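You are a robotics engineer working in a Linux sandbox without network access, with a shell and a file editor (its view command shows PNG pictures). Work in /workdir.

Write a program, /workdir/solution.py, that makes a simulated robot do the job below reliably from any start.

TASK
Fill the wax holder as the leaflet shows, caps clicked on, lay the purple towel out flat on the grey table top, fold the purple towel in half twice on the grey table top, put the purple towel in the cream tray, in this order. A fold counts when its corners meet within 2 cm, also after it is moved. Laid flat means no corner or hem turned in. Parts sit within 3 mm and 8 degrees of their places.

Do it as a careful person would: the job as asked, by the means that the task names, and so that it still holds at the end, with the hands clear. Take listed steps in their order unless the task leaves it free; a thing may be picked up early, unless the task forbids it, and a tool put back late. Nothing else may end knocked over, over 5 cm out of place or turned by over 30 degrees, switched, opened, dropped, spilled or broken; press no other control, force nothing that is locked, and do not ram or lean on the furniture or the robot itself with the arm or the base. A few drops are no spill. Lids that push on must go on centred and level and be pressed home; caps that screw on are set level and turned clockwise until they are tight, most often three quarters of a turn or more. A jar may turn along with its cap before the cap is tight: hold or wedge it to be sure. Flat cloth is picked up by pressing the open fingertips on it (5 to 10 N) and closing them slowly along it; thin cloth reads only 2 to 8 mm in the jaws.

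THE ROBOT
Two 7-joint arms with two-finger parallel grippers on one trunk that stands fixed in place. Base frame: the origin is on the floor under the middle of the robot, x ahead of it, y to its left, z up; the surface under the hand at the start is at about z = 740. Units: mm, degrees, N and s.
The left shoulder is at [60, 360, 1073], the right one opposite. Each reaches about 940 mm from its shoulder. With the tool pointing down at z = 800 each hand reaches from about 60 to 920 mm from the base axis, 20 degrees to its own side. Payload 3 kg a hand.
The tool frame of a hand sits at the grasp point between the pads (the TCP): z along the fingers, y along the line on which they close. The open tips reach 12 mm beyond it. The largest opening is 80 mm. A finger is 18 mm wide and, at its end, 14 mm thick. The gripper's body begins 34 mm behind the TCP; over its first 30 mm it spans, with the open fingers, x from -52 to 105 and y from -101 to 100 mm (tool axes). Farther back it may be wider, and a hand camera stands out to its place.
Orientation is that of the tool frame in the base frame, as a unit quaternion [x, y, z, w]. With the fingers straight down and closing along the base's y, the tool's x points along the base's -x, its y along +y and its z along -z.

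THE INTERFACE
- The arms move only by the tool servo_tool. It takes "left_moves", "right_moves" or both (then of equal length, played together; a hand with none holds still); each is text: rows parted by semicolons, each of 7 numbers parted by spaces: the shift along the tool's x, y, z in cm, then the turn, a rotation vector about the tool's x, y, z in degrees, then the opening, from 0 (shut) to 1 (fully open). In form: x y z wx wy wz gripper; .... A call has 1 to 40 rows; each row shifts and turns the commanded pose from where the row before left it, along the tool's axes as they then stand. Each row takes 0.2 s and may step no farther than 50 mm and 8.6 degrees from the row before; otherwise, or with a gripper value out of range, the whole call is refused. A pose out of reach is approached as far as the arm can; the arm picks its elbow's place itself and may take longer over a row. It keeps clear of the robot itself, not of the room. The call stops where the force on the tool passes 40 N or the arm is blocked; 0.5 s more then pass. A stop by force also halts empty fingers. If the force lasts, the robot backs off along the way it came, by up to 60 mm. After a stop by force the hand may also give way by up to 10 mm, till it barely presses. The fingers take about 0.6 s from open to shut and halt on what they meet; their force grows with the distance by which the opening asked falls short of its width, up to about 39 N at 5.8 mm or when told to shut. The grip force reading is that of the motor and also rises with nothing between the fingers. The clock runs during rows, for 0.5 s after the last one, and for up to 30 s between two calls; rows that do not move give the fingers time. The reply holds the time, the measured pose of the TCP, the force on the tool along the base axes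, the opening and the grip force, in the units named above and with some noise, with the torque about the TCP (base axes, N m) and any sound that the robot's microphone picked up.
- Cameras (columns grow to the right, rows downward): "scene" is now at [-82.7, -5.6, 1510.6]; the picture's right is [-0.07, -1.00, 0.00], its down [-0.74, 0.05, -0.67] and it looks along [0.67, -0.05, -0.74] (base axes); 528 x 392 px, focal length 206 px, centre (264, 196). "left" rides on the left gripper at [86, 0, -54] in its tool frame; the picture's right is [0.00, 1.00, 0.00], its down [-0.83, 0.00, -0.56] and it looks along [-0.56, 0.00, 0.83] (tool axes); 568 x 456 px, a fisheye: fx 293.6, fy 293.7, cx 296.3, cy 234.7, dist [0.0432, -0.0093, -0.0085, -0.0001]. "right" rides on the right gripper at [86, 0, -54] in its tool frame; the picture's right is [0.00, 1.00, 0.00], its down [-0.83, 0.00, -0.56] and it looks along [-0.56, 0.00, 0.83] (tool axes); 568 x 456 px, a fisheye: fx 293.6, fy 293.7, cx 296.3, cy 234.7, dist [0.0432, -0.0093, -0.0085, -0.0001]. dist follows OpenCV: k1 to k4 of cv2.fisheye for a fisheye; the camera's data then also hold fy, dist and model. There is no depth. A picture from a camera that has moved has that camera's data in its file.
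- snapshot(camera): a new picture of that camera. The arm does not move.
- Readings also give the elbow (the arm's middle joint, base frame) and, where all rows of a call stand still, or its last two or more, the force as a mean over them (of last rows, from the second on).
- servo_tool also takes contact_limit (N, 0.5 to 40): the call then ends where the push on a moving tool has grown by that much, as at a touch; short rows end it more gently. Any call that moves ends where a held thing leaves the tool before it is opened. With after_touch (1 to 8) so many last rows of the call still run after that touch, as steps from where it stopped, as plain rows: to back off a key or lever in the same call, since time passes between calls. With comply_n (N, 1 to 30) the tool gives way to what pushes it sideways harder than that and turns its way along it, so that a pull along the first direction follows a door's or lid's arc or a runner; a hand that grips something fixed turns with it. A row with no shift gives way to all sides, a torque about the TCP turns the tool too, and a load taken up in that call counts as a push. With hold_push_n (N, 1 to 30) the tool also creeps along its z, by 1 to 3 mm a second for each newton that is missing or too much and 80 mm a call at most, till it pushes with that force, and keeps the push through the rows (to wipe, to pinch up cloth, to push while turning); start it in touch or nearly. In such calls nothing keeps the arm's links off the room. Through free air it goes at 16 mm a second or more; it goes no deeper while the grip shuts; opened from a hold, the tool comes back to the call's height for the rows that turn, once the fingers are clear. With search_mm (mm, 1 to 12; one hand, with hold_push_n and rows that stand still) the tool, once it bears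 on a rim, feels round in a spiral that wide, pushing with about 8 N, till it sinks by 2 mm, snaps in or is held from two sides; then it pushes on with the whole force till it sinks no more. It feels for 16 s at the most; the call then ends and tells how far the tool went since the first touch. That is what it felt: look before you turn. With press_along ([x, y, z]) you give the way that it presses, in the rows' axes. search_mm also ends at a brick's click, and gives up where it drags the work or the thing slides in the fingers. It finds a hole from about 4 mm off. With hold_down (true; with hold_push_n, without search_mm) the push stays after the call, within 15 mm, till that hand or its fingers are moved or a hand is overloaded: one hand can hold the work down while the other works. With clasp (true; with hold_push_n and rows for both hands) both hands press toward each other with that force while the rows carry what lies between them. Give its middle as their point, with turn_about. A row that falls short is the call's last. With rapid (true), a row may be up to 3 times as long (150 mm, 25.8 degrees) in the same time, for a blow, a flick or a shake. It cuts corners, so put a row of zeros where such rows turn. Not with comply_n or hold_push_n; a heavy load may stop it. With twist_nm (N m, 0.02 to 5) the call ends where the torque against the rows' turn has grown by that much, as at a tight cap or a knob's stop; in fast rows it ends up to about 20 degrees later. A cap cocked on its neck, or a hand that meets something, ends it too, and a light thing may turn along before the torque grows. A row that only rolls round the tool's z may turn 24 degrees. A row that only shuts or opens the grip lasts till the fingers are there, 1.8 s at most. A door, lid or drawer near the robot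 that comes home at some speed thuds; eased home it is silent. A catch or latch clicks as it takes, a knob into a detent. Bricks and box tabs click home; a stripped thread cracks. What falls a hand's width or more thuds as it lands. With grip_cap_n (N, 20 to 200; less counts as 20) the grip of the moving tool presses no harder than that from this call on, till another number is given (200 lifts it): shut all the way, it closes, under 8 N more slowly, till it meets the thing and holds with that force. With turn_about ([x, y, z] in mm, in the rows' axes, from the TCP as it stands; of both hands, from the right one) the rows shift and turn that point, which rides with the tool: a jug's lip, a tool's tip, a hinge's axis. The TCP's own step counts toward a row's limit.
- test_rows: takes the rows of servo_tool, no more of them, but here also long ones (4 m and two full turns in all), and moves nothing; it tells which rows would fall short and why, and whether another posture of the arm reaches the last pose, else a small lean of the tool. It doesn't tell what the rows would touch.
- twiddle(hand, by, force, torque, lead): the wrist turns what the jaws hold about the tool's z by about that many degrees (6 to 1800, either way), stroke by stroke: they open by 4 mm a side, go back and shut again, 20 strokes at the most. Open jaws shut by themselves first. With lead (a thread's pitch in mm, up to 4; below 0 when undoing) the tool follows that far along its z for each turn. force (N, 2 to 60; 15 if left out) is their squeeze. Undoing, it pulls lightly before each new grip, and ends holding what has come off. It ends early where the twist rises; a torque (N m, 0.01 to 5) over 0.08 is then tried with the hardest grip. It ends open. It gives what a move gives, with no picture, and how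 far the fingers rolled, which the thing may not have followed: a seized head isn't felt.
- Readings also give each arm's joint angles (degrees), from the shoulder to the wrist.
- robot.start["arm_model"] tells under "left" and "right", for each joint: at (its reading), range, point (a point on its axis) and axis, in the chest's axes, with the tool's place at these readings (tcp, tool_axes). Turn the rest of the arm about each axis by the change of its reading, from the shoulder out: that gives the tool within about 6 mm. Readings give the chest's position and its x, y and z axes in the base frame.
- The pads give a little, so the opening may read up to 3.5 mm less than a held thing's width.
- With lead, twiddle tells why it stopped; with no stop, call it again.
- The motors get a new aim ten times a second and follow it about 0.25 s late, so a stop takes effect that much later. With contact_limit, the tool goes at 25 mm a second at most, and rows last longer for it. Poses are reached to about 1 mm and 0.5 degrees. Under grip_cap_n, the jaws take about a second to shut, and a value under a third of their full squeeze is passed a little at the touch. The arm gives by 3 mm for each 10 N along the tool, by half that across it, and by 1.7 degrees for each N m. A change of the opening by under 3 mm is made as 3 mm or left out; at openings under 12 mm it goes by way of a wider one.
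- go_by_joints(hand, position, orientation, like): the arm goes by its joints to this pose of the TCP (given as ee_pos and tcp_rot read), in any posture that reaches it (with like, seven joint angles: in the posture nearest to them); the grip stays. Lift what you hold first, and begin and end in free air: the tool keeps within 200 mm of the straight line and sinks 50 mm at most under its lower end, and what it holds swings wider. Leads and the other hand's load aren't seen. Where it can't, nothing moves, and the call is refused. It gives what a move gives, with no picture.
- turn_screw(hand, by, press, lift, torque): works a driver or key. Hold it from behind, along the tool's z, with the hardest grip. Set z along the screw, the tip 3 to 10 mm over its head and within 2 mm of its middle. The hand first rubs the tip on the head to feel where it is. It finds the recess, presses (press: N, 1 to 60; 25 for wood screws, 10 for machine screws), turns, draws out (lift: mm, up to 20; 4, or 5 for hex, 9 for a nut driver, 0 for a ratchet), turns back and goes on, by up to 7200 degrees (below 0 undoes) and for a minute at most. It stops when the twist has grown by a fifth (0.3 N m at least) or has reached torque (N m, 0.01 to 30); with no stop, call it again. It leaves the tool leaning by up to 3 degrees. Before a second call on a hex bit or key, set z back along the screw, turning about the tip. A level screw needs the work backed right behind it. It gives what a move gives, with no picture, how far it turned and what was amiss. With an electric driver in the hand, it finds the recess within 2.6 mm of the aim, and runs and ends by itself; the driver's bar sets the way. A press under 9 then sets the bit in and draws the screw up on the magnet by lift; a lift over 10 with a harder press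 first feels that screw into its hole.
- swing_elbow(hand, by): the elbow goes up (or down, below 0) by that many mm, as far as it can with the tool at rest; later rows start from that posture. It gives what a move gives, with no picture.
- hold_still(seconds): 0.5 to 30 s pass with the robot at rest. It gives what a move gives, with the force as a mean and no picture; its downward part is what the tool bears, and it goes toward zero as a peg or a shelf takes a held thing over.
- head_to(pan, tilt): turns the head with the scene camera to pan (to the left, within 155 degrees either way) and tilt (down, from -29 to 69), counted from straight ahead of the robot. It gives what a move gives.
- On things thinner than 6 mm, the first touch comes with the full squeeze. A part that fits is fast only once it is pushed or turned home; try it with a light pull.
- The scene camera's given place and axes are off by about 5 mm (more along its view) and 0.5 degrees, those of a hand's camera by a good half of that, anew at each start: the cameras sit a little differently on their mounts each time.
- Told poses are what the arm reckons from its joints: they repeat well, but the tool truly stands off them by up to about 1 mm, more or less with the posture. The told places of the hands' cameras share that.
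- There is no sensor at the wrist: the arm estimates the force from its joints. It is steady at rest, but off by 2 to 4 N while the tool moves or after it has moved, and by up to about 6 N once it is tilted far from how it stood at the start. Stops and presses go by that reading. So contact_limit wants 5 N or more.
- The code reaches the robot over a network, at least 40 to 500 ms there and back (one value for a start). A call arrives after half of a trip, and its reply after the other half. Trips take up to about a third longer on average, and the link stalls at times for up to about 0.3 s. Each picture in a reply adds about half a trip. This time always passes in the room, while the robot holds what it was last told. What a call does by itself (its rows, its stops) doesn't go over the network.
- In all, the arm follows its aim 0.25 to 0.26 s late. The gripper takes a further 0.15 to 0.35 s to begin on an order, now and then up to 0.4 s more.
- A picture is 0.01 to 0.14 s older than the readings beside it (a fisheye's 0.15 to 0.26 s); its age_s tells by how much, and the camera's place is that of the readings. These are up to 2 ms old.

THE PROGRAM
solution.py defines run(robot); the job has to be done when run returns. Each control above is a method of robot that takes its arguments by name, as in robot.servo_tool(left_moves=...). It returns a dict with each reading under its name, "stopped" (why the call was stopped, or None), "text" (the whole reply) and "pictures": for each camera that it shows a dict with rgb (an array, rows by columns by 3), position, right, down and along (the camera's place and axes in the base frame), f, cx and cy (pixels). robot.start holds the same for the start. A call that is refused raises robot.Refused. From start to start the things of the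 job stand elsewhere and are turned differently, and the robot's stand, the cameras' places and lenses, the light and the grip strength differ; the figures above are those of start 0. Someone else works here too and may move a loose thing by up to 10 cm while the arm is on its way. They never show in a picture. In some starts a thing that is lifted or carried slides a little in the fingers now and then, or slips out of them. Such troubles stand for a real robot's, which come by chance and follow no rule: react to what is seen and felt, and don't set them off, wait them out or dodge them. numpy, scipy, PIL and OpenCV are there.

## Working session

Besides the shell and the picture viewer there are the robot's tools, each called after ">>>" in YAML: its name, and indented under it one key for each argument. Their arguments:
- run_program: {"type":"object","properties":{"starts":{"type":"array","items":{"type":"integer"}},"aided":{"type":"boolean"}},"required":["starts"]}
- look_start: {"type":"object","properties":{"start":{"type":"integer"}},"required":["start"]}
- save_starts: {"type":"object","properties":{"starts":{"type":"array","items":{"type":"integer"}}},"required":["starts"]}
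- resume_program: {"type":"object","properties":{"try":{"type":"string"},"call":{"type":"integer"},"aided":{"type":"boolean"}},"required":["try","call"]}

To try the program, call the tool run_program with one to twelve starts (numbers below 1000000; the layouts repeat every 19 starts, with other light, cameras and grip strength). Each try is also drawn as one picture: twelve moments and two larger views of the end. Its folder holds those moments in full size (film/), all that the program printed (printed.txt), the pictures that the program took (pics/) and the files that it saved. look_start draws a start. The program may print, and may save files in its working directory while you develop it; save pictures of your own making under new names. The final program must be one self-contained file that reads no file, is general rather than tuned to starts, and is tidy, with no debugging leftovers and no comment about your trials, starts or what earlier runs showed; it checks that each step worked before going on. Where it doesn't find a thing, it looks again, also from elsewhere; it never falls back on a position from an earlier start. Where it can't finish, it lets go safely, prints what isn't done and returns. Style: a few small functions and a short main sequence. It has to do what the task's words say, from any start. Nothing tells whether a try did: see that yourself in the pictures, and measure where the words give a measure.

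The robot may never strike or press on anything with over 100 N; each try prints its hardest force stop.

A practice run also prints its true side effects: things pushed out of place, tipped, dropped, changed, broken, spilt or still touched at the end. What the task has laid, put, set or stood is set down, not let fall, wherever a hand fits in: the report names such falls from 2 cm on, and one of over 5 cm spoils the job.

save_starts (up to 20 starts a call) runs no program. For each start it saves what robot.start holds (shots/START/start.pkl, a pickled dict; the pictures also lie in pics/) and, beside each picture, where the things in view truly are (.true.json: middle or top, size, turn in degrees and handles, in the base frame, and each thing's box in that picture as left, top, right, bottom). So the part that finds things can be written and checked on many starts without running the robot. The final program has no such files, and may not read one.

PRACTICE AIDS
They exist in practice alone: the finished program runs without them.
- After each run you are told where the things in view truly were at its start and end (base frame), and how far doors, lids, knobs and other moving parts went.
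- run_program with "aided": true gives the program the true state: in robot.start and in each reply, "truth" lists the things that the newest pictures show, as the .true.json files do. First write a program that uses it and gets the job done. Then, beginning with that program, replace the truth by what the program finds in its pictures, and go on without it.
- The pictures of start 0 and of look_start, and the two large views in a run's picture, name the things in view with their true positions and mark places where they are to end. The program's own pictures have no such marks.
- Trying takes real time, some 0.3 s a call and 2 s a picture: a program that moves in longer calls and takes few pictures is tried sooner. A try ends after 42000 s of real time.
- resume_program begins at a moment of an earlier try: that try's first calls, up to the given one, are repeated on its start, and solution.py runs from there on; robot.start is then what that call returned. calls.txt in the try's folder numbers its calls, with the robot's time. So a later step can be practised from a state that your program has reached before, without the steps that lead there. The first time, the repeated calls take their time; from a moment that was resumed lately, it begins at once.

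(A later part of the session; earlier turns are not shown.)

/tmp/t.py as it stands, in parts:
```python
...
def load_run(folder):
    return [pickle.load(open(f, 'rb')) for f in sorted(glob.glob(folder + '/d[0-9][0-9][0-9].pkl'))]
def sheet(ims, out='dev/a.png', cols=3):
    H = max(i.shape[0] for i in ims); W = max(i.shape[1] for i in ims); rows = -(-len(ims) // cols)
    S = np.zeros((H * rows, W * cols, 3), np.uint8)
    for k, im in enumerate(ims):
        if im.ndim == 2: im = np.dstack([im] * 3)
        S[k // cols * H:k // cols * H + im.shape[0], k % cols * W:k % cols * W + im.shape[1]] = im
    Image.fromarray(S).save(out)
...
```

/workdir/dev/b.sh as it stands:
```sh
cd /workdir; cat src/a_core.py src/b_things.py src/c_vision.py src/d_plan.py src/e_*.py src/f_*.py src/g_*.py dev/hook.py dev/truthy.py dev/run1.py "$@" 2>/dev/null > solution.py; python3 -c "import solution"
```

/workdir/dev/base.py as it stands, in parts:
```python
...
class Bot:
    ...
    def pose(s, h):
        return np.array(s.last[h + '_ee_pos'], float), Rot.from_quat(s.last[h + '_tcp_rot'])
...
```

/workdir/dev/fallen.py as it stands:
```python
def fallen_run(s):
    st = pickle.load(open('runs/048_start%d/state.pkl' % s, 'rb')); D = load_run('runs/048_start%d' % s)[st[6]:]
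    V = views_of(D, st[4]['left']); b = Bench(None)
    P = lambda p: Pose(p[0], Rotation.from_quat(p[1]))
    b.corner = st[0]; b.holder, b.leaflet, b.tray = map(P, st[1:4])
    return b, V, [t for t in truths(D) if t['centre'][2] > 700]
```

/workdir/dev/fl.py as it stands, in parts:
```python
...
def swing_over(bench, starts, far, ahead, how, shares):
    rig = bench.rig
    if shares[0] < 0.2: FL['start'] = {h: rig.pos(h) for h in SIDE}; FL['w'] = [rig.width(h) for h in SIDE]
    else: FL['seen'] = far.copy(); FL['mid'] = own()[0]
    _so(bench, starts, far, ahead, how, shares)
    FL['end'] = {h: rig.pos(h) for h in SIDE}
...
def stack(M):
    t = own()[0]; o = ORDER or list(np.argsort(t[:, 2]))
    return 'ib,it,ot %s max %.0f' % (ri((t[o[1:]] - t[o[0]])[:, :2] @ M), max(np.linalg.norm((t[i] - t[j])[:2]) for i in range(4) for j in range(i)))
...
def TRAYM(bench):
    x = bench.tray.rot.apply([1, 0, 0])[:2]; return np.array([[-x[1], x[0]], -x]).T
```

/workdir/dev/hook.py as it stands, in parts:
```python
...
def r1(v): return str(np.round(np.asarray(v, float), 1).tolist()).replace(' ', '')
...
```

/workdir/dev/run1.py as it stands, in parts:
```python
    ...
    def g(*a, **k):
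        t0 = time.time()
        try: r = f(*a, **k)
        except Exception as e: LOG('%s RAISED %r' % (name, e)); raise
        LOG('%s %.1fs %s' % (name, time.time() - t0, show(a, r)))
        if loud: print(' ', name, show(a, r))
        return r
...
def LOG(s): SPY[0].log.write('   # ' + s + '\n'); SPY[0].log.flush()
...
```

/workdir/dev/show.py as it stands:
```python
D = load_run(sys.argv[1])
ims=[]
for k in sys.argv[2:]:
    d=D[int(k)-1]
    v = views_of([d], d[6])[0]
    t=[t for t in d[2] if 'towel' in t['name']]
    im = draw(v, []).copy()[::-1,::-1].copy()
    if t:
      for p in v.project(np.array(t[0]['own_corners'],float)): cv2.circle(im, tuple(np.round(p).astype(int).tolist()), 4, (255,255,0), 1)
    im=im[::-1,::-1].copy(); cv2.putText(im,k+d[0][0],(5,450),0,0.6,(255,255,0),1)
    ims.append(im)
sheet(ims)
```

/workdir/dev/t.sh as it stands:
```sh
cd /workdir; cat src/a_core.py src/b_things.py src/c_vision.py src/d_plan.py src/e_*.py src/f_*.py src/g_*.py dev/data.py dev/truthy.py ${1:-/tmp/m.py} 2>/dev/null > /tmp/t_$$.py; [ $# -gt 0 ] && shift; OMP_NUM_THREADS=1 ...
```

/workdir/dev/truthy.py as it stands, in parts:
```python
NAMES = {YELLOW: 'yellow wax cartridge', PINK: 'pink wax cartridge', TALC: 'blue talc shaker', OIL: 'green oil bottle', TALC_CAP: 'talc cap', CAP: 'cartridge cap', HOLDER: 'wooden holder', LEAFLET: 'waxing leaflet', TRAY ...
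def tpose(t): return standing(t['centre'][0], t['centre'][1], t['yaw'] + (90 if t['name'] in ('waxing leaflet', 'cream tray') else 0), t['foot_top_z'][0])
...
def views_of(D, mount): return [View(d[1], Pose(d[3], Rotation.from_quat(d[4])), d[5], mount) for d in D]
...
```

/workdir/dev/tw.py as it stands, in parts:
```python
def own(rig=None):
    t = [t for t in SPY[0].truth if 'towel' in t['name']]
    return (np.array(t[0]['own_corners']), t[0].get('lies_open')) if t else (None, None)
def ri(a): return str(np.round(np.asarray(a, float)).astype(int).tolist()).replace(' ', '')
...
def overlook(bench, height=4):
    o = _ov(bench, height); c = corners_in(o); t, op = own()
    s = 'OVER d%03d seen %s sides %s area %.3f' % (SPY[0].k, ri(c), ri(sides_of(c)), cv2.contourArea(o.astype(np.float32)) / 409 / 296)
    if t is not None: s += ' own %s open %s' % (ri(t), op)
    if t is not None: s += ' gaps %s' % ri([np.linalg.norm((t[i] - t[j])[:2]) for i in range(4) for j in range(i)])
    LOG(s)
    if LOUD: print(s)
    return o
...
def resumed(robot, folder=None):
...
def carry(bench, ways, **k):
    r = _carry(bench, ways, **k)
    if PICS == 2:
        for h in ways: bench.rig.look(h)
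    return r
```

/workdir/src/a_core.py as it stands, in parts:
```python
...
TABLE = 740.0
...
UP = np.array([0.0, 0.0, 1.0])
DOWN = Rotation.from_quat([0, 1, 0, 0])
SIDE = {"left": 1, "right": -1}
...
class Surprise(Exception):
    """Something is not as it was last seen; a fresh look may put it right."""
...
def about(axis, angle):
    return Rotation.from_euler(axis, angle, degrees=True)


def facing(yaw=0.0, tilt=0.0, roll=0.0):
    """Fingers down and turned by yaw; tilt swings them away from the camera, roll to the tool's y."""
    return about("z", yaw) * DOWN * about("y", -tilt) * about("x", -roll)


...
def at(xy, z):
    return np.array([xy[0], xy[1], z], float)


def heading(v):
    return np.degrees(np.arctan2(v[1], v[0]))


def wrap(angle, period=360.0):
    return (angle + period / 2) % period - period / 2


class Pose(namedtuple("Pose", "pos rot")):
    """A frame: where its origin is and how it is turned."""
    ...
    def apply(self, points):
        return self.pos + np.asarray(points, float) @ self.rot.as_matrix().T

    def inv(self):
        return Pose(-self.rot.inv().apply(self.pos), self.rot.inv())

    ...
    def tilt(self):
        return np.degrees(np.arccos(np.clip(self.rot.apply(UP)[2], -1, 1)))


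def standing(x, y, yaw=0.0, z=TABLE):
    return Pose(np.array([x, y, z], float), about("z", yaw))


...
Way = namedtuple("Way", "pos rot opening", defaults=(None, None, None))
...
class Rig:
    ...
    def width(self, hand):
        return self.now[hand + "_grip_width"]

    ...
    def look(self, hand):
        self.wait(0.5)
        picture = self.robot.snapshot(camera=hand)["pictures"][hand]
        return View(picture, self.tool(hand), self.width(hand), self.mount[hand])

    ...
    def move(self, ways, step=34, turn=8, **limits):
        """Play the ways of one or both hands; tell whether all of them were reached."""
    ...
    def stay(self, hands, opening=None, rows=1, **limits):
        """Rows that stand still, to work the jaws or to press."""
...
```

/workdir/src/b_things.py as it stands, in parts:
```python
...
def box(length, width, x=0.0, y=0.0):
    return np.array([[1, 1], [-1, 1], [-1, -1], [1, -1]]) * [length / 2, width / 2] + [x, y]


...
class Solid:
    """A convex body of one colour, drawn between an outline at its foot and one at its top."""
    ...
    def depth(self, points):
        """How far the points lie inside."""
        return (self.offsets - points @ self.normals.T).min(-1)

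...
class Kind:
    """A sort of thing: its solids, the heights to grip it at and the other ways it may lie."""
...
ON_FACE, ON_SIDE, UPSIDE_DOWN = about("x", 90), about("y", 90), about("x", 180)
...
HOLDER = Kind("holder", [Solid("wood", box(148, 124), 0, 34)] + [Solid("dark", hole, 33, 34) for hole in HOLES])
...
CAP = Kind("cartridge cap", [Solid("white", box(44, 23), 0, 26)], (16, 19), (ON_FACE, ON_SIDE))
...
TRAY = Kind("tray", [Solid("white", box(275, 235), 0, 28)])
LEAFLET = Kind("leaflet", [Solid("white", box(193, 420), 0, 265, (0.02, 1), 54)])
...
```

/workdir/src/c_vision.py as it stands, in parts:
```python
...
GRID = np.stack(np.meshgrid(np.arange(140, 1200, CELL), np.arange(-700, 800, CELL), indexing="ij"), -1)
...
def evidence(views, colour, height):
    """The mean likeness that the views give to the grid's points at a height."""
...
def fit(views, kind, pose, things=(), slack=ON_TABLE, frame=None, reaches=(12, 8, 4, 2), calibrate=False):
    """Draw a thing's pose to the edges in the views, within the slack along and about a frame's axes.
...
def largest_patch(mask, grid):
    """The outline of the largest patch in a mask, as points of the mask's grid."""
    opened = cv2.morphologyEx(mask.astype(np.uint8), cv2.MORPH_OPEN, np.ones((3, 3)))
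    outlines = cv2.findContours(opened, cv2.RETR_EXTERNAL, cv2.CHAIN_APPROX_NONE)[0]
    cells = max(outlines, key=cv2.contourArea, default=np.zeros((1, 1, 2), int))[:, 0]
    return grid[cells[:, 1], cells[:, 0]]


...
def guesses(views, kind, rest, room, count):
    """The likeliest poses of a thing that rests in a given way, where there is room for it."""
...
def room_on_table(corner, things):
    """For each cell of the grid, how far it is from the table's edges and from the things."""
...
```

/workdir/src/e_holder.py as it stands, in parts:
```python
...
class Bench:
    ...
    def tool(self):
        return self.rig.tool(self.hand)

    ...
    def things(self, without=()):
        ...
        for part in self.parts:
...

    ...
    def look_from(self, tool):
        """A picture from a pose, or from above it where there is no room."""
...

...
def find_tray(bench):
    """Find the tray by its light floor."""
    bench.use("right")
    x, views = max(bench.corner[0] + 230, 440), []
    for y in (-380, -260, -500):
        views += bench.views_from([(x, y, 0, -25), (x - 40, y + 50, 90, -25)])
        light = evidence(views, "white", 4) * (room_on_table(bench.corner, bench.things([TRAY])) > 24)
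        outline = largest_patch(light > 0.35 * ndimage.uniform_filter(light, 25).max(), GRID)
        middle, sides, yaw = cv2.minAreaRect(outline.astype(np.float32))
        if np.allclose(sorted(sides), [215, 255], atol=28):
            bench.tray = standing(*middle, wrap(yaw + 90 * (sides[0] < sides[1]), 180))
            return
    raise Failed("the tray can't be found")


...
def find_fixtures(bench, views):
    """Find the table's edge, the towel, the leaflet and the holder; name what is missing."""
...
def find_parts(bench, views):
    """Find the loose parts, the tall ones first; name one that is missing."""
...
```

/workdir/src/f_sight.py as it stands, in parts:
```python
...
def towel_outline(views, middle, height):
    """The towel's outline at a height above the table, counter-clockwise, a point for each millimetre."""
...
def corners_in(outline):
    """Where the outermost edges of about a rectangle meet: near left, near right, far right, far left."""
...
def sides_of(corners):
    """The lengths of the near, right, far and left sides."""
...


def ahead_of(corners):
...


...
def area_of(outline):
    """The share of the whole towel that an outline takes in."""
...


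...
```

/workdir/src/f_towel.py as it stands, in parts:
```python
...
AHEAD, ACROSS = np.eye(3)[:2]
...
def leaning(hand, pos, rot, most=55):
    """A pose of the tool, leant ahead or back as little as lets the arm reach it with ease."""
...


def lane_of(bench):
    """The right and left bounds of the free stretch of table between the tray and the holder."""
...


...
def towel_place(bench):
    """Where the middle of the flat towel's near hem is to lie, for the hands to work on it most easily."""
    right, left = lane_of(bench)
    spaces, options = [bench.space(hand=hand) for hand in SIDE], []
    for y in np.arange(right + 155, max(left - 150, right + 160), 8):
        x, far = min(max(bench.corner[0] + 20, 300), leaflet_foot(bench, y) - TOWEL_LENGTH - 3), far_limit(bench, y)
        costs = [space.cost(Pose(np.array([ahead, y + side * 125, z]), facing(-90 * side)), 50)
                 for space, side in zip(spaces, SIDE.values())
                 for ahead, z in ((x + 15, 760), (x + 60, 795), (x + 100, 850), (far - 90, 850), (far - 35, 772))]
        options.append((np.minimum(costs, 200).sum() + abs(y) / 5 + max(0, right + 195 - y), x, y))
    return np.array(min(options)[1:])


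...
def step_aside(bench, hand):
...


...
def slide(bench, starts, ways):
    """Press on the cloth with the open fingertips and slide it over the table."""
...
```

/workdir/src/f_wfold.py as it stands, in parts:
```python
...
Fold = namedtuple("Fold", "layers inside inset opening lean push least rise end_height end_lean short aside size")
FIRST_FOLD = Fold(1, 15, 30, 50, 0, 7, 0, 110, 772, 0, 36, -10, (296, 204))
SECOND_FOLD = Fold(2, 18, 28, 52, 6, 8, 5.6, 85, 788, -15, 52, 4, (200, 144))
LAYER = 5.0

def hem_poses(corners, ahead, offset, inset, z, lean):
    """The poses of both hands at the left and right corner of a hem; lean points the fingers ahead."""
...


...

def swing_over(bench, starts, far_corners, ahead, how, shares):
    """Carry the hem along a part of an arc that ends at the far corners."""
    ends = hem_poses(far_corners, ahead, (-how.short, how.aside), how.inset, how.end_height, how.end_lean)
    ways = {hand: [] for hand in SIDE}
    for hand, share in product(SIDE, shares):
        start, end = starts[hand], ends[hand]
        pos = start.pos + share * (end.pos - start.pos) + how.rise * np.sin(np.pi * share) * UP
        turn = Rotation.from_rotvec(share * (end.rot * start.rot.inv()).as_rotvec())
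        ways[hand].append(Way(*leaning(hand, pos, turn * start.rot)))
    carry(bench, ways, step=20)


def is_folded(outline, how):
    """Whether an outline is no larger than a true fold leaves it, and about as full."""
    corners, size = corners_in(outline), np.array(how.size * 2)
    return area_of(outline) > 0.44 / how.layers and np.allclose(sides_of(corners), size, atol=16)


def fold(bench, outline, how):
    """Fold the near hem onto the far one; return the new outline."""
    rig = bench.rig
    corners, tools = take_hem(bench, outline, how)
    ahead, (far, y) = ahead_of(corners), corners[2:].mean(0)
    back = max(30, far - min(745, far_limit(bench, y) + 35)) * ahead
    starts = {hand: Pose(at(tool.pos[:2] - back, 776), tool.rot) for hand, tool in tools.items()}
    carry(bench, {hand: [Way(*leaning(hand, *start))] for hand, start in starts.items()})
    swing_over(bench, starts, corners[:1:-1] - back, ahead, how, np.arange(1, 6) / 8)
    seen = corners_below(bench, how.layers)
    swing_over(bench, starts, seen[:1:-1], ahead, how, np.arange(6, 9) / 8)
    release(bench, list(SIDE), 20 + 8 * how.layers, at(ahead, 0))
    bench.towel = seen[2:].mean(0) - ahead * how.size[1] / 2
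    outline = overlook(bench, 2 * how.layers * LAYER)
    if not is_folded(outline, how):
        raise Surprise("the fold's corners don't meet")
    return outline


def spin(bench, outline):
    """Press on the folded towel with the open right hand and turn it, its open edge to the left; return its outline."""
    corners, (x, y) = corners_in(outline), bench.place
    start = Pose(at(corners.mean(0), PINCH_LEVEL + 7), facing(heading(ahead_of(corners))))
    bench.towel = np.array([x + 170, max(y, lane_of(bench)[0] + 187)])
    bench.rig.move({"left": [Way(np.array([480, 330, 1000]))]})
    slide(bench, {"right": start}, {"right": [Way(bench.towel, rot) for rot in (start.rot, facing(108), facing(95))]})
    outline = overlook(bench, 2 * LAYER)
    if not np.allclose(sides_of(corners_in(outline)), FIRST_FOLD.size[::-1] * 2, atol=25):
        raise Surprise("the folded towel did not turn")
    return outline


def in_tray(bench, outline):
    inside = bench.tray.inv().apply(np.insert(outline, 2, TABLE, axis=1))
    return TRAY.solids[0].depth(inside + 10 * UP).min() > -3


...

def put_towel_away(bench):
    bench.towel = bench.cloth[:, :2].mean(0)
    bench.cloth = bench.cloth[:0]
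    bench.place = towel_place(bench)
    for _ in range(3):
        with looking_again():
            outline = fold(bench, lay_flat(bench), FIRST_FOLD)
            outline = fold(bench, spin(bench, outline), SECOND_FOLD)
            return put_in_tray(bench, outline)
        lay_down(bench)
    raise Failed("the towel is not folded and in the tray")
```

```bash
cd /workdir && python3 - <<'EOF'
s=open('src/f_wfold.py').read()
s=s.replace("FIRST_FOLD = Fold(1, 15, 30, 50, 0, 7, 0, 110, 772, 0, 36, -10, (296, 204))","FIRST_FOLD = Fold(1, 15, 30, 50, 0, 7, 0, 105, 772, 0, 41, -12, (298, 207))")
s=s.replace("SECOND_FOLD = Fold(2, 18, 28, 52, 6, 8, 5.6, 85, 788, -15, 52, 4, (200, 144))\nLAYER = 5.0","SECOND_FOLD = Fold(2, 18, 28, 52, 6, 8, 5.6, 55, 788, -15, 64, 0, (207, 149))\nLAYER = 5.0\nPILE = 14.0  # four layers under a fingertip")
old=s[s.index("def swing_over("):s.index("def is_folded(")]
new='''def swing_over(bench, starts, far_corners, ahead, how, arc):
    """Carry the hem along a part of an arc to the far corners, given in shares of its length and its height."""
    ends = hem_poses(far_corners, ahead, (-how.short, how.aside), how.inset, how.end_height, how.end_lean)
    ways = {hand: [] for hand in SIDE}
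    for hand, (share, height) in product(SIDE, arc):
        start, end = starts[hand], ends[hand]
        pos = start.pos + share * (end.pos - start.pos) + height * how.rise * UP
        turn = Rotation.from_rotvec(share * (end.rot * start.rot.inv()).as_rotvec())
        ways[hand].append(Way(*leaning(hand, pos, turn * start.rot)))
    carry(bench, ways, step=20)


'''
s=s.replace(old,new)
s=s.replace("np.arange(1, 6) / 8)","[(0.15, 0.55), (0.35, 1), (0.62, 0.85)])").replace("np.arange(6, 9) / 8)","[(0.88, 0.12), (1, 0)])")
old=s[s.index("def in_tray("):s.index("def put_towel_away(")]
new='''def astride(pin, turn, opening):
    """The way that has the inner fingertip on the folded towel and the outer one on the table beside it."""
    rot = turn * facing(roll=-np.degrees(np.arcsin(PILE / (max(opening, 34) + 14))))
    return Way(pin - rot.apply([0, -max(opening, 16) / 2, 12]), rot, opening)


def scoop(bench, outline):
    """Pin the towel with one finger and gather its open edge with the other; tell whether all layers are held."""
    rig, corners = bench.rig, corners_in(outline)
    turn, openings = about("z", heading(ahead_of(corners))), range(76, 19, -4)
    inward = turn.apply([-48, -76, 0])
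    rig.move({"right": [astride(at(corners[3], 890) + inward, turn, 80)]})
    corner = corners_in(towel_outline([rig.look("right")], bench.towel, 3 * LAYER))[3]
    if not np.allclose(corner, corners[3], atol=15):
        return False
    pin = at(corner, TABLE + PILE) + inward
    rig.move({"right": [astride(pin + 25 * UP, turn, 80)]})
    rig.move({"right": [astride(pin, turn, 80)]}, step=5, contact_limit=10)
    rig.stay(["right"], rows=4, hold_push_n=9)
    pin[2] += rig.pos("right")[2] - astride(pin, turn, 80).pos[2]
    rig.move({"right": [astride(pin, turn, opening) for opening in (*openings, 0)]}, hold_push_n=9)
    rig.stay(["right"], 0)
    if rig.width("right") > 15:
        return True
    rig.move({"right": [astride(pin, turn, opening) for opening in openings[::-1]] + [astride(pin + 90 * UP, turn, 76)]})


def lay_in_tray(bench):
    """Carry the gathered towel to the tray, trail it in, and draw it flat with the inner finger as the jaws open."""
    rig, start = bench.rig, bench.rig.pos("right")
    frame = bench.tray * standing(0, 0, 90 if bench.tray.pos[0] > 520 else -90, 0)

    def place(inward, z):
        return at(frame.apply([25, 90 - inward, 0]), z), frame.rot * DOWN

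    lift = [Way(at(start - inward * ACROSS, z)) for inward, z in ((5, 805), (60, 905), (120, 990))]
    lay = [Way(*leaning("right", *place(*stop))) for stop in ((170, 990), (170, 905), (110, 850), (50, 805), (0, 776))]
    carry(bench, {"right": lift + lay}, turn=6)
    rig.stay(["right"], rows=4, hold_push_n=5)
    z = rig.pos("right")[2]
    rig.move({"right": [Way(*place(inward, z), min(80, 20 + 2 * inward)) for inward in range(2, 37, 2)]}, hold_push_n=5)
    rig.move({"right": [Way(*place(36, z + 90))]}, step=15)
    bench.towel = bench.tray.pos[:2]


def put_in_tray(bench, outline):
    step_aside(bench, "left")
    find_tray(bench)
    for _ in range(3):
        if scoop(bench, outline):
            lay_in_tray(bench)
        view = bench.look_from(Pose(at(bench.towel + [60, 0], 980), facing(0, -20)))
        outline = towel_outline([view], bench.towel, 4 * LAYER)
        bench.towel = outline.mean(0)
        if not is_folded(outline, SECOND_FOLD):
            raise Surprise("the towel has come unfolded")
        if TRAY.solids[0].depth(bench.tray.inv().apply(np.insert(outline, 2, TABLE + 10, axis=1))).min() > -3:
            return
    raise Surprise("the towel is not in the tray")


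'''
s=s.replace(old,new)
s=s.replace('''    bench.towel = np.array([x + 170, max(y, lane_of(bench)[0] + 187)])
    bench.rig.move({"left": [Way(np.array([480, 330, 1000]))]})
    slide(bench, {"right": start}, {"right": [Way(bench.towel, rot) for rot in (start.rot, facing(108), facing(95))]})
''','''    right, left = lane_of(bench)
    roomy = np.array([x + 170, max(y, right + 187)])
    bench.towel = np.minimum(roomy, [np.inf, left - 215])
    bench.rig.move({"left": [Way(np.array([480, 330, 1000]))]})
    slide(bench, {"right": start}, {"right": [Way(roomy, start.rot), Way(roomy, facing(108)), Way(bench.towel, facing(95))]})
''')
open('src/f_wfold.py','w').write(s)
s=open('dev/fl.py').read()
s=s.replace("if shares[0] < 0.2:","if shares[0][0] < 0.2:")
s+='''
_sc = scoop
def scoop(bench, outline):
    r = _sc(bench, outline); bench.rig.look('right'); c = corners_in(outline); a = ahead_of(c)
    s = 'SCOOP %s w %.1f z %.1f %s' % (r, bench.rig.width('right'), bench.rig.pos('right')[2], '' if own()[0] is None else stack(np.array([a, [-a[1], a[0]]]).T)); print(s); LOG(s)
    return r
_if = is_folded
def is_folded(outline, how):
    r = _if(outline, how); s = ' is_folded %s %s %.3f' % (r, ri(sides_of(corners_in(outline))), area_of(outline)); print(s); LOG(s); return r
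'''
s=s.replace("    x = bench.tray.rot.apply([1, 0, 0])[:2];","    x = bench.tray.rot.apply([1, 0, 0])[:2] * (1 if bench.tray.pos[0] > 520 else -1);")
open('dev/fl.py','w').write(s)
EOF
cat > dev/x9.py <<'EOF'
def run(robot):
    bench = resumed(robot); bench.towel = np.array([565, 0.])
    try: put_in_tray(bench, fold(bench, overlook(bench, 10), SECOND_FOLD))
    except Surprise as e: print(repr(e))
EOF
sh dev/b.sh dev/tw.py dev/fl.py dev/x9.py
```

```text
(no output)
```

>>> resume_program:
  try: "049_start171"
  call: 517
  aided: true

```text
start 171: the program ran to its end; ended at 1063 s after 59 calls; force stops 0; side effects: none; picture: runs/072_start171/film.png
truly, at the start (base frame, mm): wooden holder middle [481.0, 319.0, 757.0], turned -90.0 degrees; yellow wax cartridge middle [759.0, 122.0, 800.0], turned 152.0 degrees; pink wax cartridge middle [592.0, 348.0, 800.0], turned -95.0 degrees; green oil bottle middle [751.0, 357.0, 788.0], turned -103.0 degrees; blue talc shaker middle [667.0, 192.0, 780.0], turned 85.0 degrees; cartridge cap middle [614.0, 282.0, 753.0], turned -4.0 degrees; cartridge cap middle [600.0, 142.0, 753.0], turned -19.0 degrees; talc cap middle [625.0, 460.0, 748.0], turned -159.0 degrees; purple towel middle [575.0, -109.0, 766.0], its own corners [[517.0, -181.0, 743.0], [609.0, -105.0, 742.0], [653.0, 21.0, 756.0], [438.0, -98.0, 744.0]], 27% lying open; grey table top top [760.0, -50.0, 740.0], turned -90.0 degrees; cream tray inside top [565.0, -385.0, 744.0], turned -90.0 degrees; cream tray middle [565.0, -385.0, 754.0], turned -90.0 degrees; waxing leaflet middle [933.0, 91.0, 873.0], turned -82.0 degrees
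truly, at the end (base frame, mm): wooden holder middle [481.0, 319.0, 757.0], turned -90.0 degrees; yellow wax cartridge middle [514.0, 355.0, 806.0], turned 90.0 degrees; pink wax cartridge middle [514.0, 283.0, 806.0], turned -90.0 degrees; green oil bottle middle [454.0, 354.0, 794.0], turned -59.0 degrees; blue talc shaker middle [456.0, 282.0, 786.0], turned -179.0 degrees; cartridge cap middle [514.0, 355.0, 859.0], turned 90.0 degrees; cartridge cap middle [514.0, 283.0, 859.0], turned -90.0 degrees; talc cap middle [456.0, 282.0, 825.0], turned -33.0 degrees; purple towel middle [584.0, -376.0, 756.0], its own corners [[486.0, -305.0, 753.0], [488.0, -304.0, 758.0], [493.0, -311.0, 764.0], [485.0, -315.0, 747.0]], 27% lying open; grey table top top [760.0, -50.0, 740.0], turned -90.0 degrees; cream tray inside top [565.0, -385.0, 744.0], turned -90.0 degrees; cream tray middle [565.0, -385.0, 754.0], turned -90.0 degrees
 is_folded True [208,141,207,151] 0.247
F2 w[7.8, 12.0] pre far[11,0] near[10,5] | L254 seen[12,3] mid[10,-3] end[-50,-29] moved[1,0] | ib,it,ot [[8,-2],[8,-1],[-4,-7]] max 13
SCOOP True w 16.4 z 760.7 ib,it,ot [[0,19],[1,21],[8,0]] max 22
 is_folded False [150,207,146,207] 0.251
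TRAY ib,it,ot [[10,-1],[11,-3],[4,-8]] max 11
Surprise('the towel has come unfolded')
```

```bash
cd /workdir; grep -c "look d" runs/072_start171/log.txt; grep -n -A22 "SCOOP" runs/072_start171/log.txt | cut -c1-220 | head -14;  sh dev/t.sh dev/show.py runs/072_start171 11 12 13
```

```text
13
75:   # SCOOP True w 16.4 z 760.7 ib,it,ot [[0,19],[1,21],[8,0]] max 22
76-52 servo_tool {} | r n40 [658.9,-354.9,900.4] F[-0.1,-1.1,1.8] w14.8/24.0 j[-6,22,7,116,-3,42,-88] t1045.5 []
77-53 servo_tool {} | r n14 [488.4,-354.0,777.0] F[0.8,-1.0,2.0] w14.8/23.7 j[-5,20,4,149,-8,12,-84] t1049.1 []
78-54 servo_tool {'hold_push_n': 5} | r n4 [487.8,-354.0,774.4] F[-0.9,-0.8,2.9] w14.8/23.2 j[-5,20,4,149,-8,12,-84] t1050.6 []
79-55 servo_tool {'hold_push_n': 5} | r n18 [524.2,-353.2,770.1] F[-1.2,-1.3,4.8] w79.6/0.1 j[-6,24,5,142,-7,13,-84] t1054.9 []
80-56 servo_tool {} | r n7 [524.1,-352.4,863.2] F[-0.3,-1.8,-0.3] w79.8/0.1 j[-8,8,8,144,-3,28,-87] t1057.0 []
81-57 servo_tool {} | r n21 [639.6,-377.1,979.5] F[1.3,-0.8,2.1] w79.8/0.1 j[-4,23,3,99,-2,79,-1] t1061.9 []
82-58 hold_still {'seconds': 0.5} t1063.1 []
83-59 snapshot {'camera': 'right'} tNone 
84-   # look d013
85-   #  is_folded False [150,207,146,207] 0.251
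86-   # TRAY ib,it,ot [[10,-1],[11,-3],[4,-8]] max 11
```

View /workdir/dev/a.png

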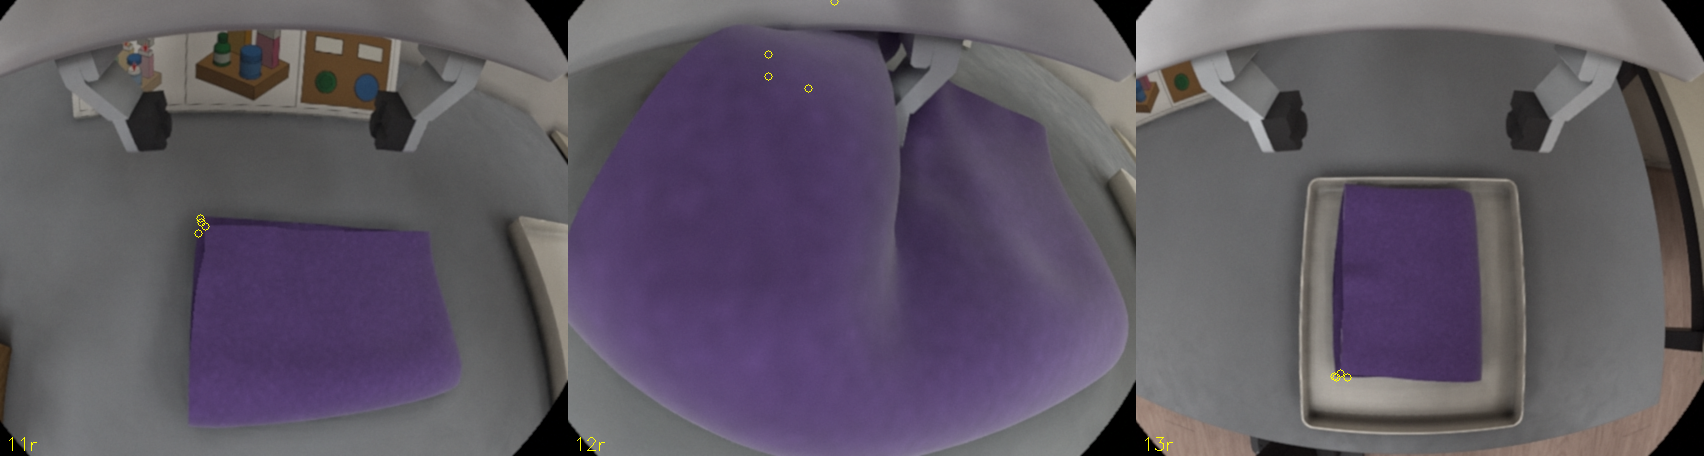

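```bash
cd /workdir && cat > /tmp/m.py <<'EOF'
import re
RIM = Kind('rim', [Solid('rim', box(272, 232), 0, 28)])
FLIP = Pose(28 * UP, UPSIDE_DOWN)
for f in sorted(glob.glob('runs/049_*') + glob.glob('runs/048_*') + glob.glob('runs/057_*')):
    D = load_run(f)[:14]
    D = [d for d in D if d[0] == 'right' and d[3][1] < -300 and d[3][2] > 1040][:2]
    if len(D) < 2: print(f, 'none'); continue
    V = [views_of([d], d[6])[0] for d in D]
    t = [t for d in D for t in d[2] if t['name'] == 'cream tray' and 'centre' in t][0]; T = tpose(t)
    corner = np.array([T.pos[0] - 180, T.pos[1] + 335 + 700])
    light = evidence(V, "white", 4) * (room_on_table(corner, []) > 24) * (GRID[..., 1] < -200)
    outline = largest_patch(light > 0.35 * ndimage.uniform_filter(light, 25).max(), GRID)
    middle, sides, yaw = cv2.minAreaRect(outline.astype(np.float32))
    p = standing(*middle, wrap(yaw + 90 * (sides[0] < sides[1]), 180))
    a = fit(V, TRAY, p); b = fit(V, RIM, p * FLIP, reaches=(14, 8, 4, 2))
    print(f[-3:], ri(sides), 'patch', ri(p.pos - T.pos), 'fit', ri(a.pose.pos - T.pos), '%.2f' % a.score, 'rim', ri((b.pose * FLIP).pos - T.pos), '%.2f' % b.score, 'yaw %.1f' % heading(b.pose.rot.apply([1,0,0])))
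EOF
sh dev/t.sh
```

```text
152 [204,264] patch [11,11,0] fit [-1,1,0] 0.65 rim [-1,0,0] 0.63 yaw 0.2
155 [208,264] patch [13,7,0] fit [1,-1,0] 0.82 rim [0,-1,0] 0.73 yaw -0.1
157 [220,264] patch [13,7,0] fit [0,0,0] 0.62 rim [0,0,0] 0.46 yaw -0.1
160 [260,208] patch [13,9,0] fit [0,0,0] 0.69 rim [0,0,0] 0.63 yaw -0.0
163 [188,264] patch [13,-13,0] fit [0,0,0] 0.83 rim [0,0,0] 0.57 yaw -0.0
165 [212,260] patch [13,13,0] fit [0,0,0] 0.59 rim [0,-1,0] 0.56 yaw -0.1
171 [204,260] patch [13,7,0] fit [0,0,0] 0.72 rim [1,0,0] 0.65 yaw 0.3
173 [208,260] patch [13,9,0] fit [0,-1,0] 0.72 rim [0,-1,0] 0.66 yaw 0.3
176 [224,272] patch [9,-19,0] fit [2,1,0] 0.43 rim [2,1,0] 0.47 yaw -0.7
178 [204,260] patch [13,7,0] fit [0,0,0] 0.61 rim [0,0,0] 0.64 yaw -0.1
runs/049_start183 none
189 [208,264] patch [13,7,0] fit [0,0,0] 0.86 rim [0,-1,0] 0.73 yaw 0.1
192 [212,264] patch [11,3,0] fit [0,0,0] 0.66 rim [0,0,0] 0.58 yaw 0.4
195 [236,264] patch [13,-13,0] fit [1,-1,0] 0.67 rim [0,-1,0] 0.61 yaw 0.0
```

```bash
cd /workdir && python3 - <<'EOF'
s=open('src/f_wfold.py').read()
old=s[s.index("def scoop("):s.index("def put_in_tray(")]
new='''def draw_flat(bench):
    """Open the right hand with its outer finger at rest, so that the inner one draws the gathered edge flat."""
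    rig = bench.rig
    rig.stay(["right"], rows=4, hold_push_n=5)
    ways = [Way(rig.tool("right").apply([0, -by, 0]), opening=min(80, 20 + 2 * by)) for by in range(2, 37, 2)]
    rig.move({"right": ways}, hold_push_n=5)
    rig.move({"right": [Way(rig.pos("right") + 90 * UP)]}, step=15)


def gather(bench, outline):
    """Pin the towel with one finger and gather its open edge with the other; tell whether all layers are held."""
    rig, corners = bench.rig, corners_in(outline)
    turn = about("z", heading(ahead_of(corners)))
    inward = turn.apply([-48, -76, 0])
    rig.move({"right": [astride(at(corners[3], 890) + inward, turn, 80)]})
    corner = corners_in(towel_outline([rig.look("right")], bench.towel, PILE))[3]
    pin = at(corner, TABLE + PILE) + inward
    if not (np.allclose(corner, corners[3], atol=15) and rig.move({"right": [astride(pin + 25 * UP, turn, 80)]})):
        return False
    rig.move({"right": [astride(pin, turn, 80)]}, step=5, contact_limit=10)
    rig.stay(["right"], rows=4, hold_push_n=9)
    pin[2] += rig.pos("right")[2] - astride(pin, turn, 80).pos[2]
    rig.move({"right": [astride(pin, turn, opening) for opening in (*range(76, 19, -4), 0)]}, hold_push_n=9)
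    rig.stay(["right"], 0)
    if rig.width("right") > 14.2:
        return True
    rig.move({"right": [Way(rig.pos("right") + 8 * UP, turn * DOWN)]})
    draw_flat(bench)


def lay_in_tray(bench):
    """Lift the gathered towel, turn it lengthwise to the tray and trail it in."""
    frame, start = bench.tray * standing(0, 0, 90 if bench.tray.pos[0] > 520 else -90, 0), bench.rig.pos("right")
    lift = [Way(at(start - inward * ACROSS, z)) for inward, z in ((5, 805), (60, 905), (120, 990))]
    lay = [Way(*leaning("right", at(frame.apply([25, 95 - inward, 0]), z), frame.rot * DOWN))
           for inward, z in ((170, 990), (170, 905), (110, 850), (50, 805), (0, 776))]
    carry(bench, {"right": lift + lay}, turn=6)
    draw_flat(bench)
    bench.towel = bench.tray.pos[:2]


'''
s=s.replace(old,new)
old=s[s.index("def is_folded("):s.index("def fold(")]
new='''def is_folded(outline, how):
    """Whether an outline has the size that a true fold leaves, and is about as full."""
    sides = np.sort(sides_of(corners_in(outline)))
    return area_of(outline) > 0.46 / how.layers and np.allclose(sides, sorted(how.size * 2), atol=14)


'''
s=s.replace(old,new)
open('src/f_wfold.py','w').write(s)
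s=open('src/e_holder.py').read()
s=s.replace('''        if np.allclose(sorted(sides), [215, 255], atol=28):
            bench.tray = standing(*middle, wrap(yaw + 90 * (sides[0] < sides[1]), 180))
            return
''','''        found = fit(views, TRAY, standing(*middle, wrap(yaw + 90 * (sides[0] < sides[1]), 180)))
        if np.allclose(sorted(sides), [215, 260], atol=40) and found.score > 0.25:
            bench.tray = found.pose
            return
''').replace('"""Find the tray by its light floor."""','"""Find the tray by its light floor and its rim."""')
open('src/e_holder.py','w').write(s)
EOF
grep -l "left the tool" runs/*/log.txt | while read f; do d=$(dirname $f); echo "## $d"; grep -n -B9 "left the tool" $f | grep -E "choose_grip|left the tool" | cut -c1-170 | head -4; grep -h "looking again\|not done\|SLID" $d/printed.txt | head -4; done 2>&1 | head -90; cat dev/drop.py dev/x4.py dev/fallen.py
```

```text
## runs/028_start0
40:34 servo_tool {} | l n13 [662.0,193.9,954.8] F[-0.5,0.5,-0.3] w29.4/0.0 j[10,16,6,121,-11,29,25] t64.8 ['stopped in row 5 (left hand): the held thing left the tool; th
104:86 servo_tool {} | l n14 [600.0,142.5,901.3] F[0.0,-0.7,0.5] w1.9/0.2 j[6,20,17,120,-8,41,9] t189.3 ['stopped in row 4 (left hand): the held thing left the tool; the 
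## runs/030_start104
105:105 servo_tool {} | l n12 [591.8,473.1,868.5] F[-0.7,0.2,1.3] w0.0/30.4 j[1,18,-12,129,7,34,-152] t161.9 ['stopped in row 4 (left hand): the held thing left the tool;
106:   # cartridge cap CARRY [591.8,473.1,868.5] 0.0 ['stopped in row 4 (left hand): the held thing left the tool; the commanded pose is now the measured one']
## runs/030_start109
53:53 servo_tool {} | l n25 [822.4,88.3,942.5] F[-3.2,-3.5,0.4] w0.0/27.7 j[10,48,12,72,1,43,-31] t77.6 ['stopped in row 5 (left hand): the held thing left the tool; the 
54:   # talc shaker CARRY [822.4,88.3,942.5] 0.0 ['stopped in row 5 (left hand): the held thing left the tool; the commanded pose is now the measured one']
## runs/034_start116
578:342 servo_tool {} | l n9 [555.9,287.1,908.9] F[-0.3,-0.1,-0.6] w0.0/15.4 j[6,7,2,137,0,36,-48] t720.2 ['stopped in row 4 (left hand): the held thing left the tool; th
looking again: the part slipped out
## runs/034_start118
314:177 servo_tool {} | l n9 [709.3,380.4,1059.0] F[1.4,-0.2,0.7] w0.0/16.4 j[-3,26,2,83,-1,82,-1] t330.6 ['heard: thud', 'stopped in row 8 (left hand): the held thing le
SLID pink cartridge [0.1,-0.2,4.6] [0.1,0.6,0.0]
SLID talc shaker [1.2,-0.2,-1.7] [0.2,0.2,0.1]
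SLID cartridge cap [-8.2,0.7,1.9] [0.0,-0.4,0.0]
looking again: the holder is not where it was
## runs/036_start139
299:168 servo_tool {} | l n25 [631.0,463.0,925.4] F[2.6,-0.7,-1.0] w0.2/0.0 j[-9,16,-1,120,0,43,4] t289.8 ['heard: thud', 'stopped in row 14 (left hand): the held thing l
SLID oil bottle [-0.0,0.0,3.1] [0.0,0.0,0.0]
looking again: the part slipped out
## runs/036_start145
317:176 servo_tool {} | l n22 [772.4,300.2,929.6] F[0.1,0.9,-1.6] w0.0/22.1 j[-5,40,10,82,4,61,-103] t364.3 ['heard: thud', 'stopped in row 8 (left hand): the held thing 
looking again: the hand did not arrive
looking again: the part slipped out
looking again: the cartridge cap does not sit right
## runs/039_start147
9:8 servo_tool {} | r n3 [578.0,-9.6,784.5] F[1.1,0.0,0.8] w0.0/24.0 j[27,38,7,109,-8,33,52] t388.4 ['stopped in row 3 (right hand): the held thing left the tool; the com
## runs/041_start147
98:67 servo_tool {} | l n2 [650.2,122.3,772.5] F[0.6,0.1,-1.0] w6.2/8.5 j[14,42,8,106,-10,33,-51] | r n2 [572.7,-96.2,772.3] F[-0.9,0.8,-0.7] w0.0/17.8 j[7,36,18,119,-23,
## runs/048_start157
166:100 servo_tool {} | l n4 [742.8,60.9,925.4] F[0.4,-0.4,-1.4] w0.0/32.6 j[25,44,-2,74,1,61,-75] t196.1 ['stopped in row 4 (left hand): the held thing left the tool; th
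## runs/049_start171
167:95 servo_tool {} | l n25 [667.9,191.6,886.5] F[0.3,-0.1,-2.3] w0.0/21.7 j[-2,28,15,110,20,43,-100] t168.2 ['stopped in row 4 (left hand): the held thing left the tool
looking again: the part slipped out
looking again: the fold's corners don't meet
## runs/049_start176
250:141 servo_tool {} | l n26 [793.3,327.4,927.1] F[2.4,-0.8,1.9] w1.6/0.1 j[-3,40,7,83,-1,54,-44] t274.2 ['heard: thud', 'stopped in row 7 (left hand): the held thing le
SLID oil bottle [-0.0,0.0,4.2] [-0.0,0.0,0.0]
looking again: the part slipped out
the towel does not lie flat; not done: lay out and fold the towel and put it in the tray
## runs/049_start183
763:473 servo_tool {} | r n3 [558.0,-182.9,772.9] F[0.9,-0.7,2.8] w0.0/24.8 j[-114,-40,138,126,52,32,-135] t975.4 ['stopped in row 3 (right hand): the held thing left the
looking again: the talc shaker is not where it was
looking again: the hands did not arrive
looking again: the towel's corner can't be taken
the towel does not lie flat; not done: lay out and fold the towel and put it in the tray
## runs/049_start189
620:393 servo_tool {} | l n29 [506.7,-180.4,836.1] F[0.1,0.5,0.1] w0.0/16.5 j[36,45,17,90,-16,48,39] | r n29 [705.6,-225.2,855.8] F[-3.4,0.8,-1.5] w7.2/14.4 j[-50,66,65,1
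looking again: the towel slipped out
## runs/057_start192
403:242 servo_tool {} | l n24 [456.0,349.1,1060.0] F[-0.5,-2.5,-1.6] w0.0/31.6 j[-141,18,124,138,34,81,-129] t424.0 ['heard: thud', 'stopped in row 20 (left hand): the he
looking again: the holder is not where it was
looking again: the holder is not where it was
looking again: the holder is not where it was
looking again: the holder is not where it was
RNG = np.random.default_rng(5)
def drop(bench):
    """dev: let the held part fall on the way"""
    rig, hand = bench.rig, bench.hand
    t = bench.tool(); bench.move([Way(at(t.pos, 925))])
    spots = free_spots(bench, bench.hold.part, hand); goal = spots[RNG.integers(len(spots))] if spots else t.pos[:2] + [40, 0]
    d = unit(at(np.array([bench.corner[0] + 250, 200]) - goal, 0) + RNG.normal(0, 60, 3) * [1, 1, 0])
    tool = Pose(at(goal, 925) - 130 * d, t.rot)
    bench.move([Way(tool.pos)])
    bench.hold = None
    lean = t.rot * about('y', RNG.uniform(-35, 35))
    rig.move({hand: [Way(tool.pos + 30 * d, lean), Way(tool.pos + 190 * d, lean, 80)]}, step=30)
    rig.wait(2)
def run(robot):
    global RNG
    SPY.append(Spy(robot)); rig = Rig(SPY[0]); bench = Bench(rig); RNG = np.random.default_rng(start_no())
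    survey(bench, calibrate=True); calibrate_right(bench); find_tray(bench)
    for part in bench.parts[::-1]:
        try:
            pick_up(bench, part); drop(bench)
        except (Failed, Surprise) as e: print(part.kind.name, repr(e)); bench.hold = None; bench.rise()
    bench.use('left'); LOG('FALLEN'); k = SPY[0].k
    bench.views_from(STATIONS)
    tp = lambda p: None if p is None else (p.pos, p.rot.as_quat())
    pickle.dump((bench.corner, tp(bench.holder), tp(bench.leaflet), tp(bench.tray), rig.mount, SPY[0].n, k), open('state.pkl', 'wb'))
def fallen_run(s):
    st = pickle.load(open('runs/048_start%d/state.pkl' % s, 'rb')); D = load_run('runs/048_start%d' % s)[st[6]:]
    V = views_of(D, st[4]['left']); b = Bench(None)
    P = lambda p: Pose(p[0], Rotation.from_quat(p[1]))
    b.corner = st[0]; b.holder, b.leaflet, b.tray = map(P, st[1:4])
    return b, V, [t for t in truths(D) if t['centre'][2] > 700]
```

```bash
cd /workdir && cat dev/fallen.py > /tmp/m.py && cat >> /tmp/m.py <<'EOF'
import time
for s in (152,155,157,160,163,165):
    b, V, T = fallen_run(s); t0 = time.time()
    if s == 152: print([t for t in T if 'cap' in t['name']][0])
    miss = find_fixtures(b, V[:4]); miss2 = find_parts(b, V[:4])
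    print('##', s, miss, miss2, '%.0fs' % (time.time() - t0))
    for t in T:
        kinds = [k for k, n in NAMES.items() if n == t['name']]
        if not kinds or kinds[0] in (HOLDER, LEAFLET, TRAY): continue
        k = kinds[0]; c = [(np.linalg.norm(p.pose.apply(k.middle) - t['centre']), p.pose.tilt()) for p in b.parts if p.kind is k and p.pose]
        print('  ', t['name'], t['centre'], t['size'], {x: t[x] for x in t if x not in ('name', 'centre', 'size', 'box', 'yaw')}, '->', r1(min(c)) if c else None)
EOF
sh dev/t.sh
```

```text
{'name': 'cartridge cap', 'centre': [719.0, 357.0, 751.0], 'size': [44.0, 23.0, 26.0], 'yaw': 100.0, 'tilt': 90, 'foot_top_z': [740.0, 763.0]}
## 152 None pink cartridge 6sTraceback (most recent call last):
  File "/tmp/t_3444.py", line 1782, in <module>
    print('  ', t['name'], t['centre'], t['size'], {x: t[x] for x in t if x not in ('name', 'centre', 'size', 'box', 'yaw')}, '->', r1(min(c)) if c else None)
                                                                                                                                    ^^
NameError: name 'r1' is not defined. Did you mean: 'ri'?
```

```bash
cd /workdir && sed -i "s/r1(min(c))/ri(min(c))/; s/t\['centre'\], t\['size'\], {x: t\[x\] for x in t if x not in ('name', 'centre', 'size', 'box', 'yaw')}/ri(t['centre']), t.get('tilt', 0)/" /tmp/m.py && sh dev/t.sh
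```

```text
{'name': 'cartridge cap', 'centre': [719.0, 357.0, 751.0], 'size': [44.0, 23.0, 26.0], 'yaw': 100.0, 'tilt': 90, 'foot_top_z': [740.0, 763.0]}
## 152 None pink cartridge 6s
   yellow wax cartridge [752,453,751] 90 -> [1,90]
   cartridge cap [719,357,751] 90 -> [1,90]
   cartridge cap [600,142,753] 0 -> [1,0]
   talc cap [655,542,762] 90 -> [1,90]
## 155 None pink cartridge 6s
   yellow wax cartridge [478,492,751] 90 -> [1,90]
   green oil bottle [682,597,757] 90 -> None
   cartridge cap [563,168,753] 0 -> [1,0]
   talc cap [506,632,748] 0 -> [18,90]
## 157 None None 8s
   yellow wax cartridge [682,428,762] 90 -> [1,90]
   pink wax cartridge [738,61,751] 90 -> [1,90]
   green oil bottle [419,-54,757] 90 -> [1,90]
   blue talc shaker [451,25,780] 0 -> [1,0]
   cartridge cap [658,81,753] 0 -> [0,0]
   cartridge cap [684,280,751] 90 -> [1,90]
   talc cap [798,463,749] 180 -> [1,0]
## 160 None pink cartridge 7s
   yellow wax cartridge [617,140,751] 90 -> [1,90]
   green oil bottle [605,593,788] 0 -> [1,0]
   blue talc shaker [838,152,762] 90 -> [1,90]
   cartridge cap [746,641,751] 90 -> [2,90]
   cartridge cap [918,272,753] 0 -> [2,0]
   talc cap [639,629,749] 180 -> [547,90]
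## 163 None None 8s
   yellow wax cartridge [787,315,751] 90 -> [1,90]
   pink wax cartridge [687,588,751] 90 -> [1,90]
   green oil bottle [776,432,788] 0 -> [0,0]
   blue talc shaker [818,381,780] 0 -> [1,0]
   cartridge cap [865,204,753] 0 -> [0,0]
   cartridge cap [882,385,751] 90 -> [1,90]
   talc cap [702,363,748] 0 -> [1,0]
## 165 None pink cartridge 7s
   yellow wax cartridge [529,23,751] 90 -> [1,90]
   green oil bottle [566,550,757] 90 -> None
   blue talc shaker [819,215,780] 0 -> [1,0]
   cartridge cap [426,465,753] 180 -> [426,0]
   cartridge cap [684,127,753] 0 -> [0,0]
```

```bash
cd /workdir && cat dev/fallen.py > /tmp/m.py && cat >> /tmp/m.py <<'EOF'
b, V, T = fallen_run(165)
find_fixtures(b, V); find_parts(b, V)
for p in b.parts: print(p.kind.name, p.pose and ri(p.pose.pos), p.pose and round(p.pose.tilt()), p.pose and fit(V, p.kind, p.pose, b.things([p]))[1:])
th = [t for t in b.things() if t[0] is not CAP]
room = room_on_table(b.corner, th)
ims = []
for n in (4, 8):
    e = evidence(V[:n], 'rim', 22); w = evidence(V[:n], 'white', 22)
    ims += [cv2.resize((x * (room > 0) * g).clip(0, 255).astype(np.uint8)[:220, 100:][::-1, ::-1], None, fx=2.5, fy=2.5, interpolation=0) for x, g in ((e, 300), (w, 200))]
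    print([(ri(g.pos), '%.2f' % fit(V[:n], CAP.rim, g, th).score) for g in guesses(V[:n], CAP.rim, CAP.rim.rests[0], room, 6)][::2])
sheet(ims, cols=2)
EOF
sh dev/t.sh
```

```text
yellow cartridge [589,29,751] 90 (np.float64(0.6463693509049372), 626)
pink cartridge None None None
talc shaker [819,214,740] 0 (np.float64(0.6989930349168891), 669)
oil bottle None None None
talc cap [809,206,762] 90 (np.float64(0.5609901206802476), 110)
cartridge cap None None None
cartridge cap [684,127,740] 0 (np.float64(0.9613966103713518), 272)
[('[1000,-180,766]', '0.00'), ('[884,-180,766]', '0.99'), ('[1000,-260,766]', '0.98'), ('[1044,-292,766]', '0.00'), ('[428,452,766]', '0.82'), ('[564,548,766]', '0.30')]
[('[436,472,766]', '0.29'), ('[888,-180,766]', '0.45'), ('[1024,-180,766]', '0.00'), ('[568,544,766]', '0.22'), ('[912,-208,766]', '0.10'), ('[428,-448,766]', '0.66')]
```

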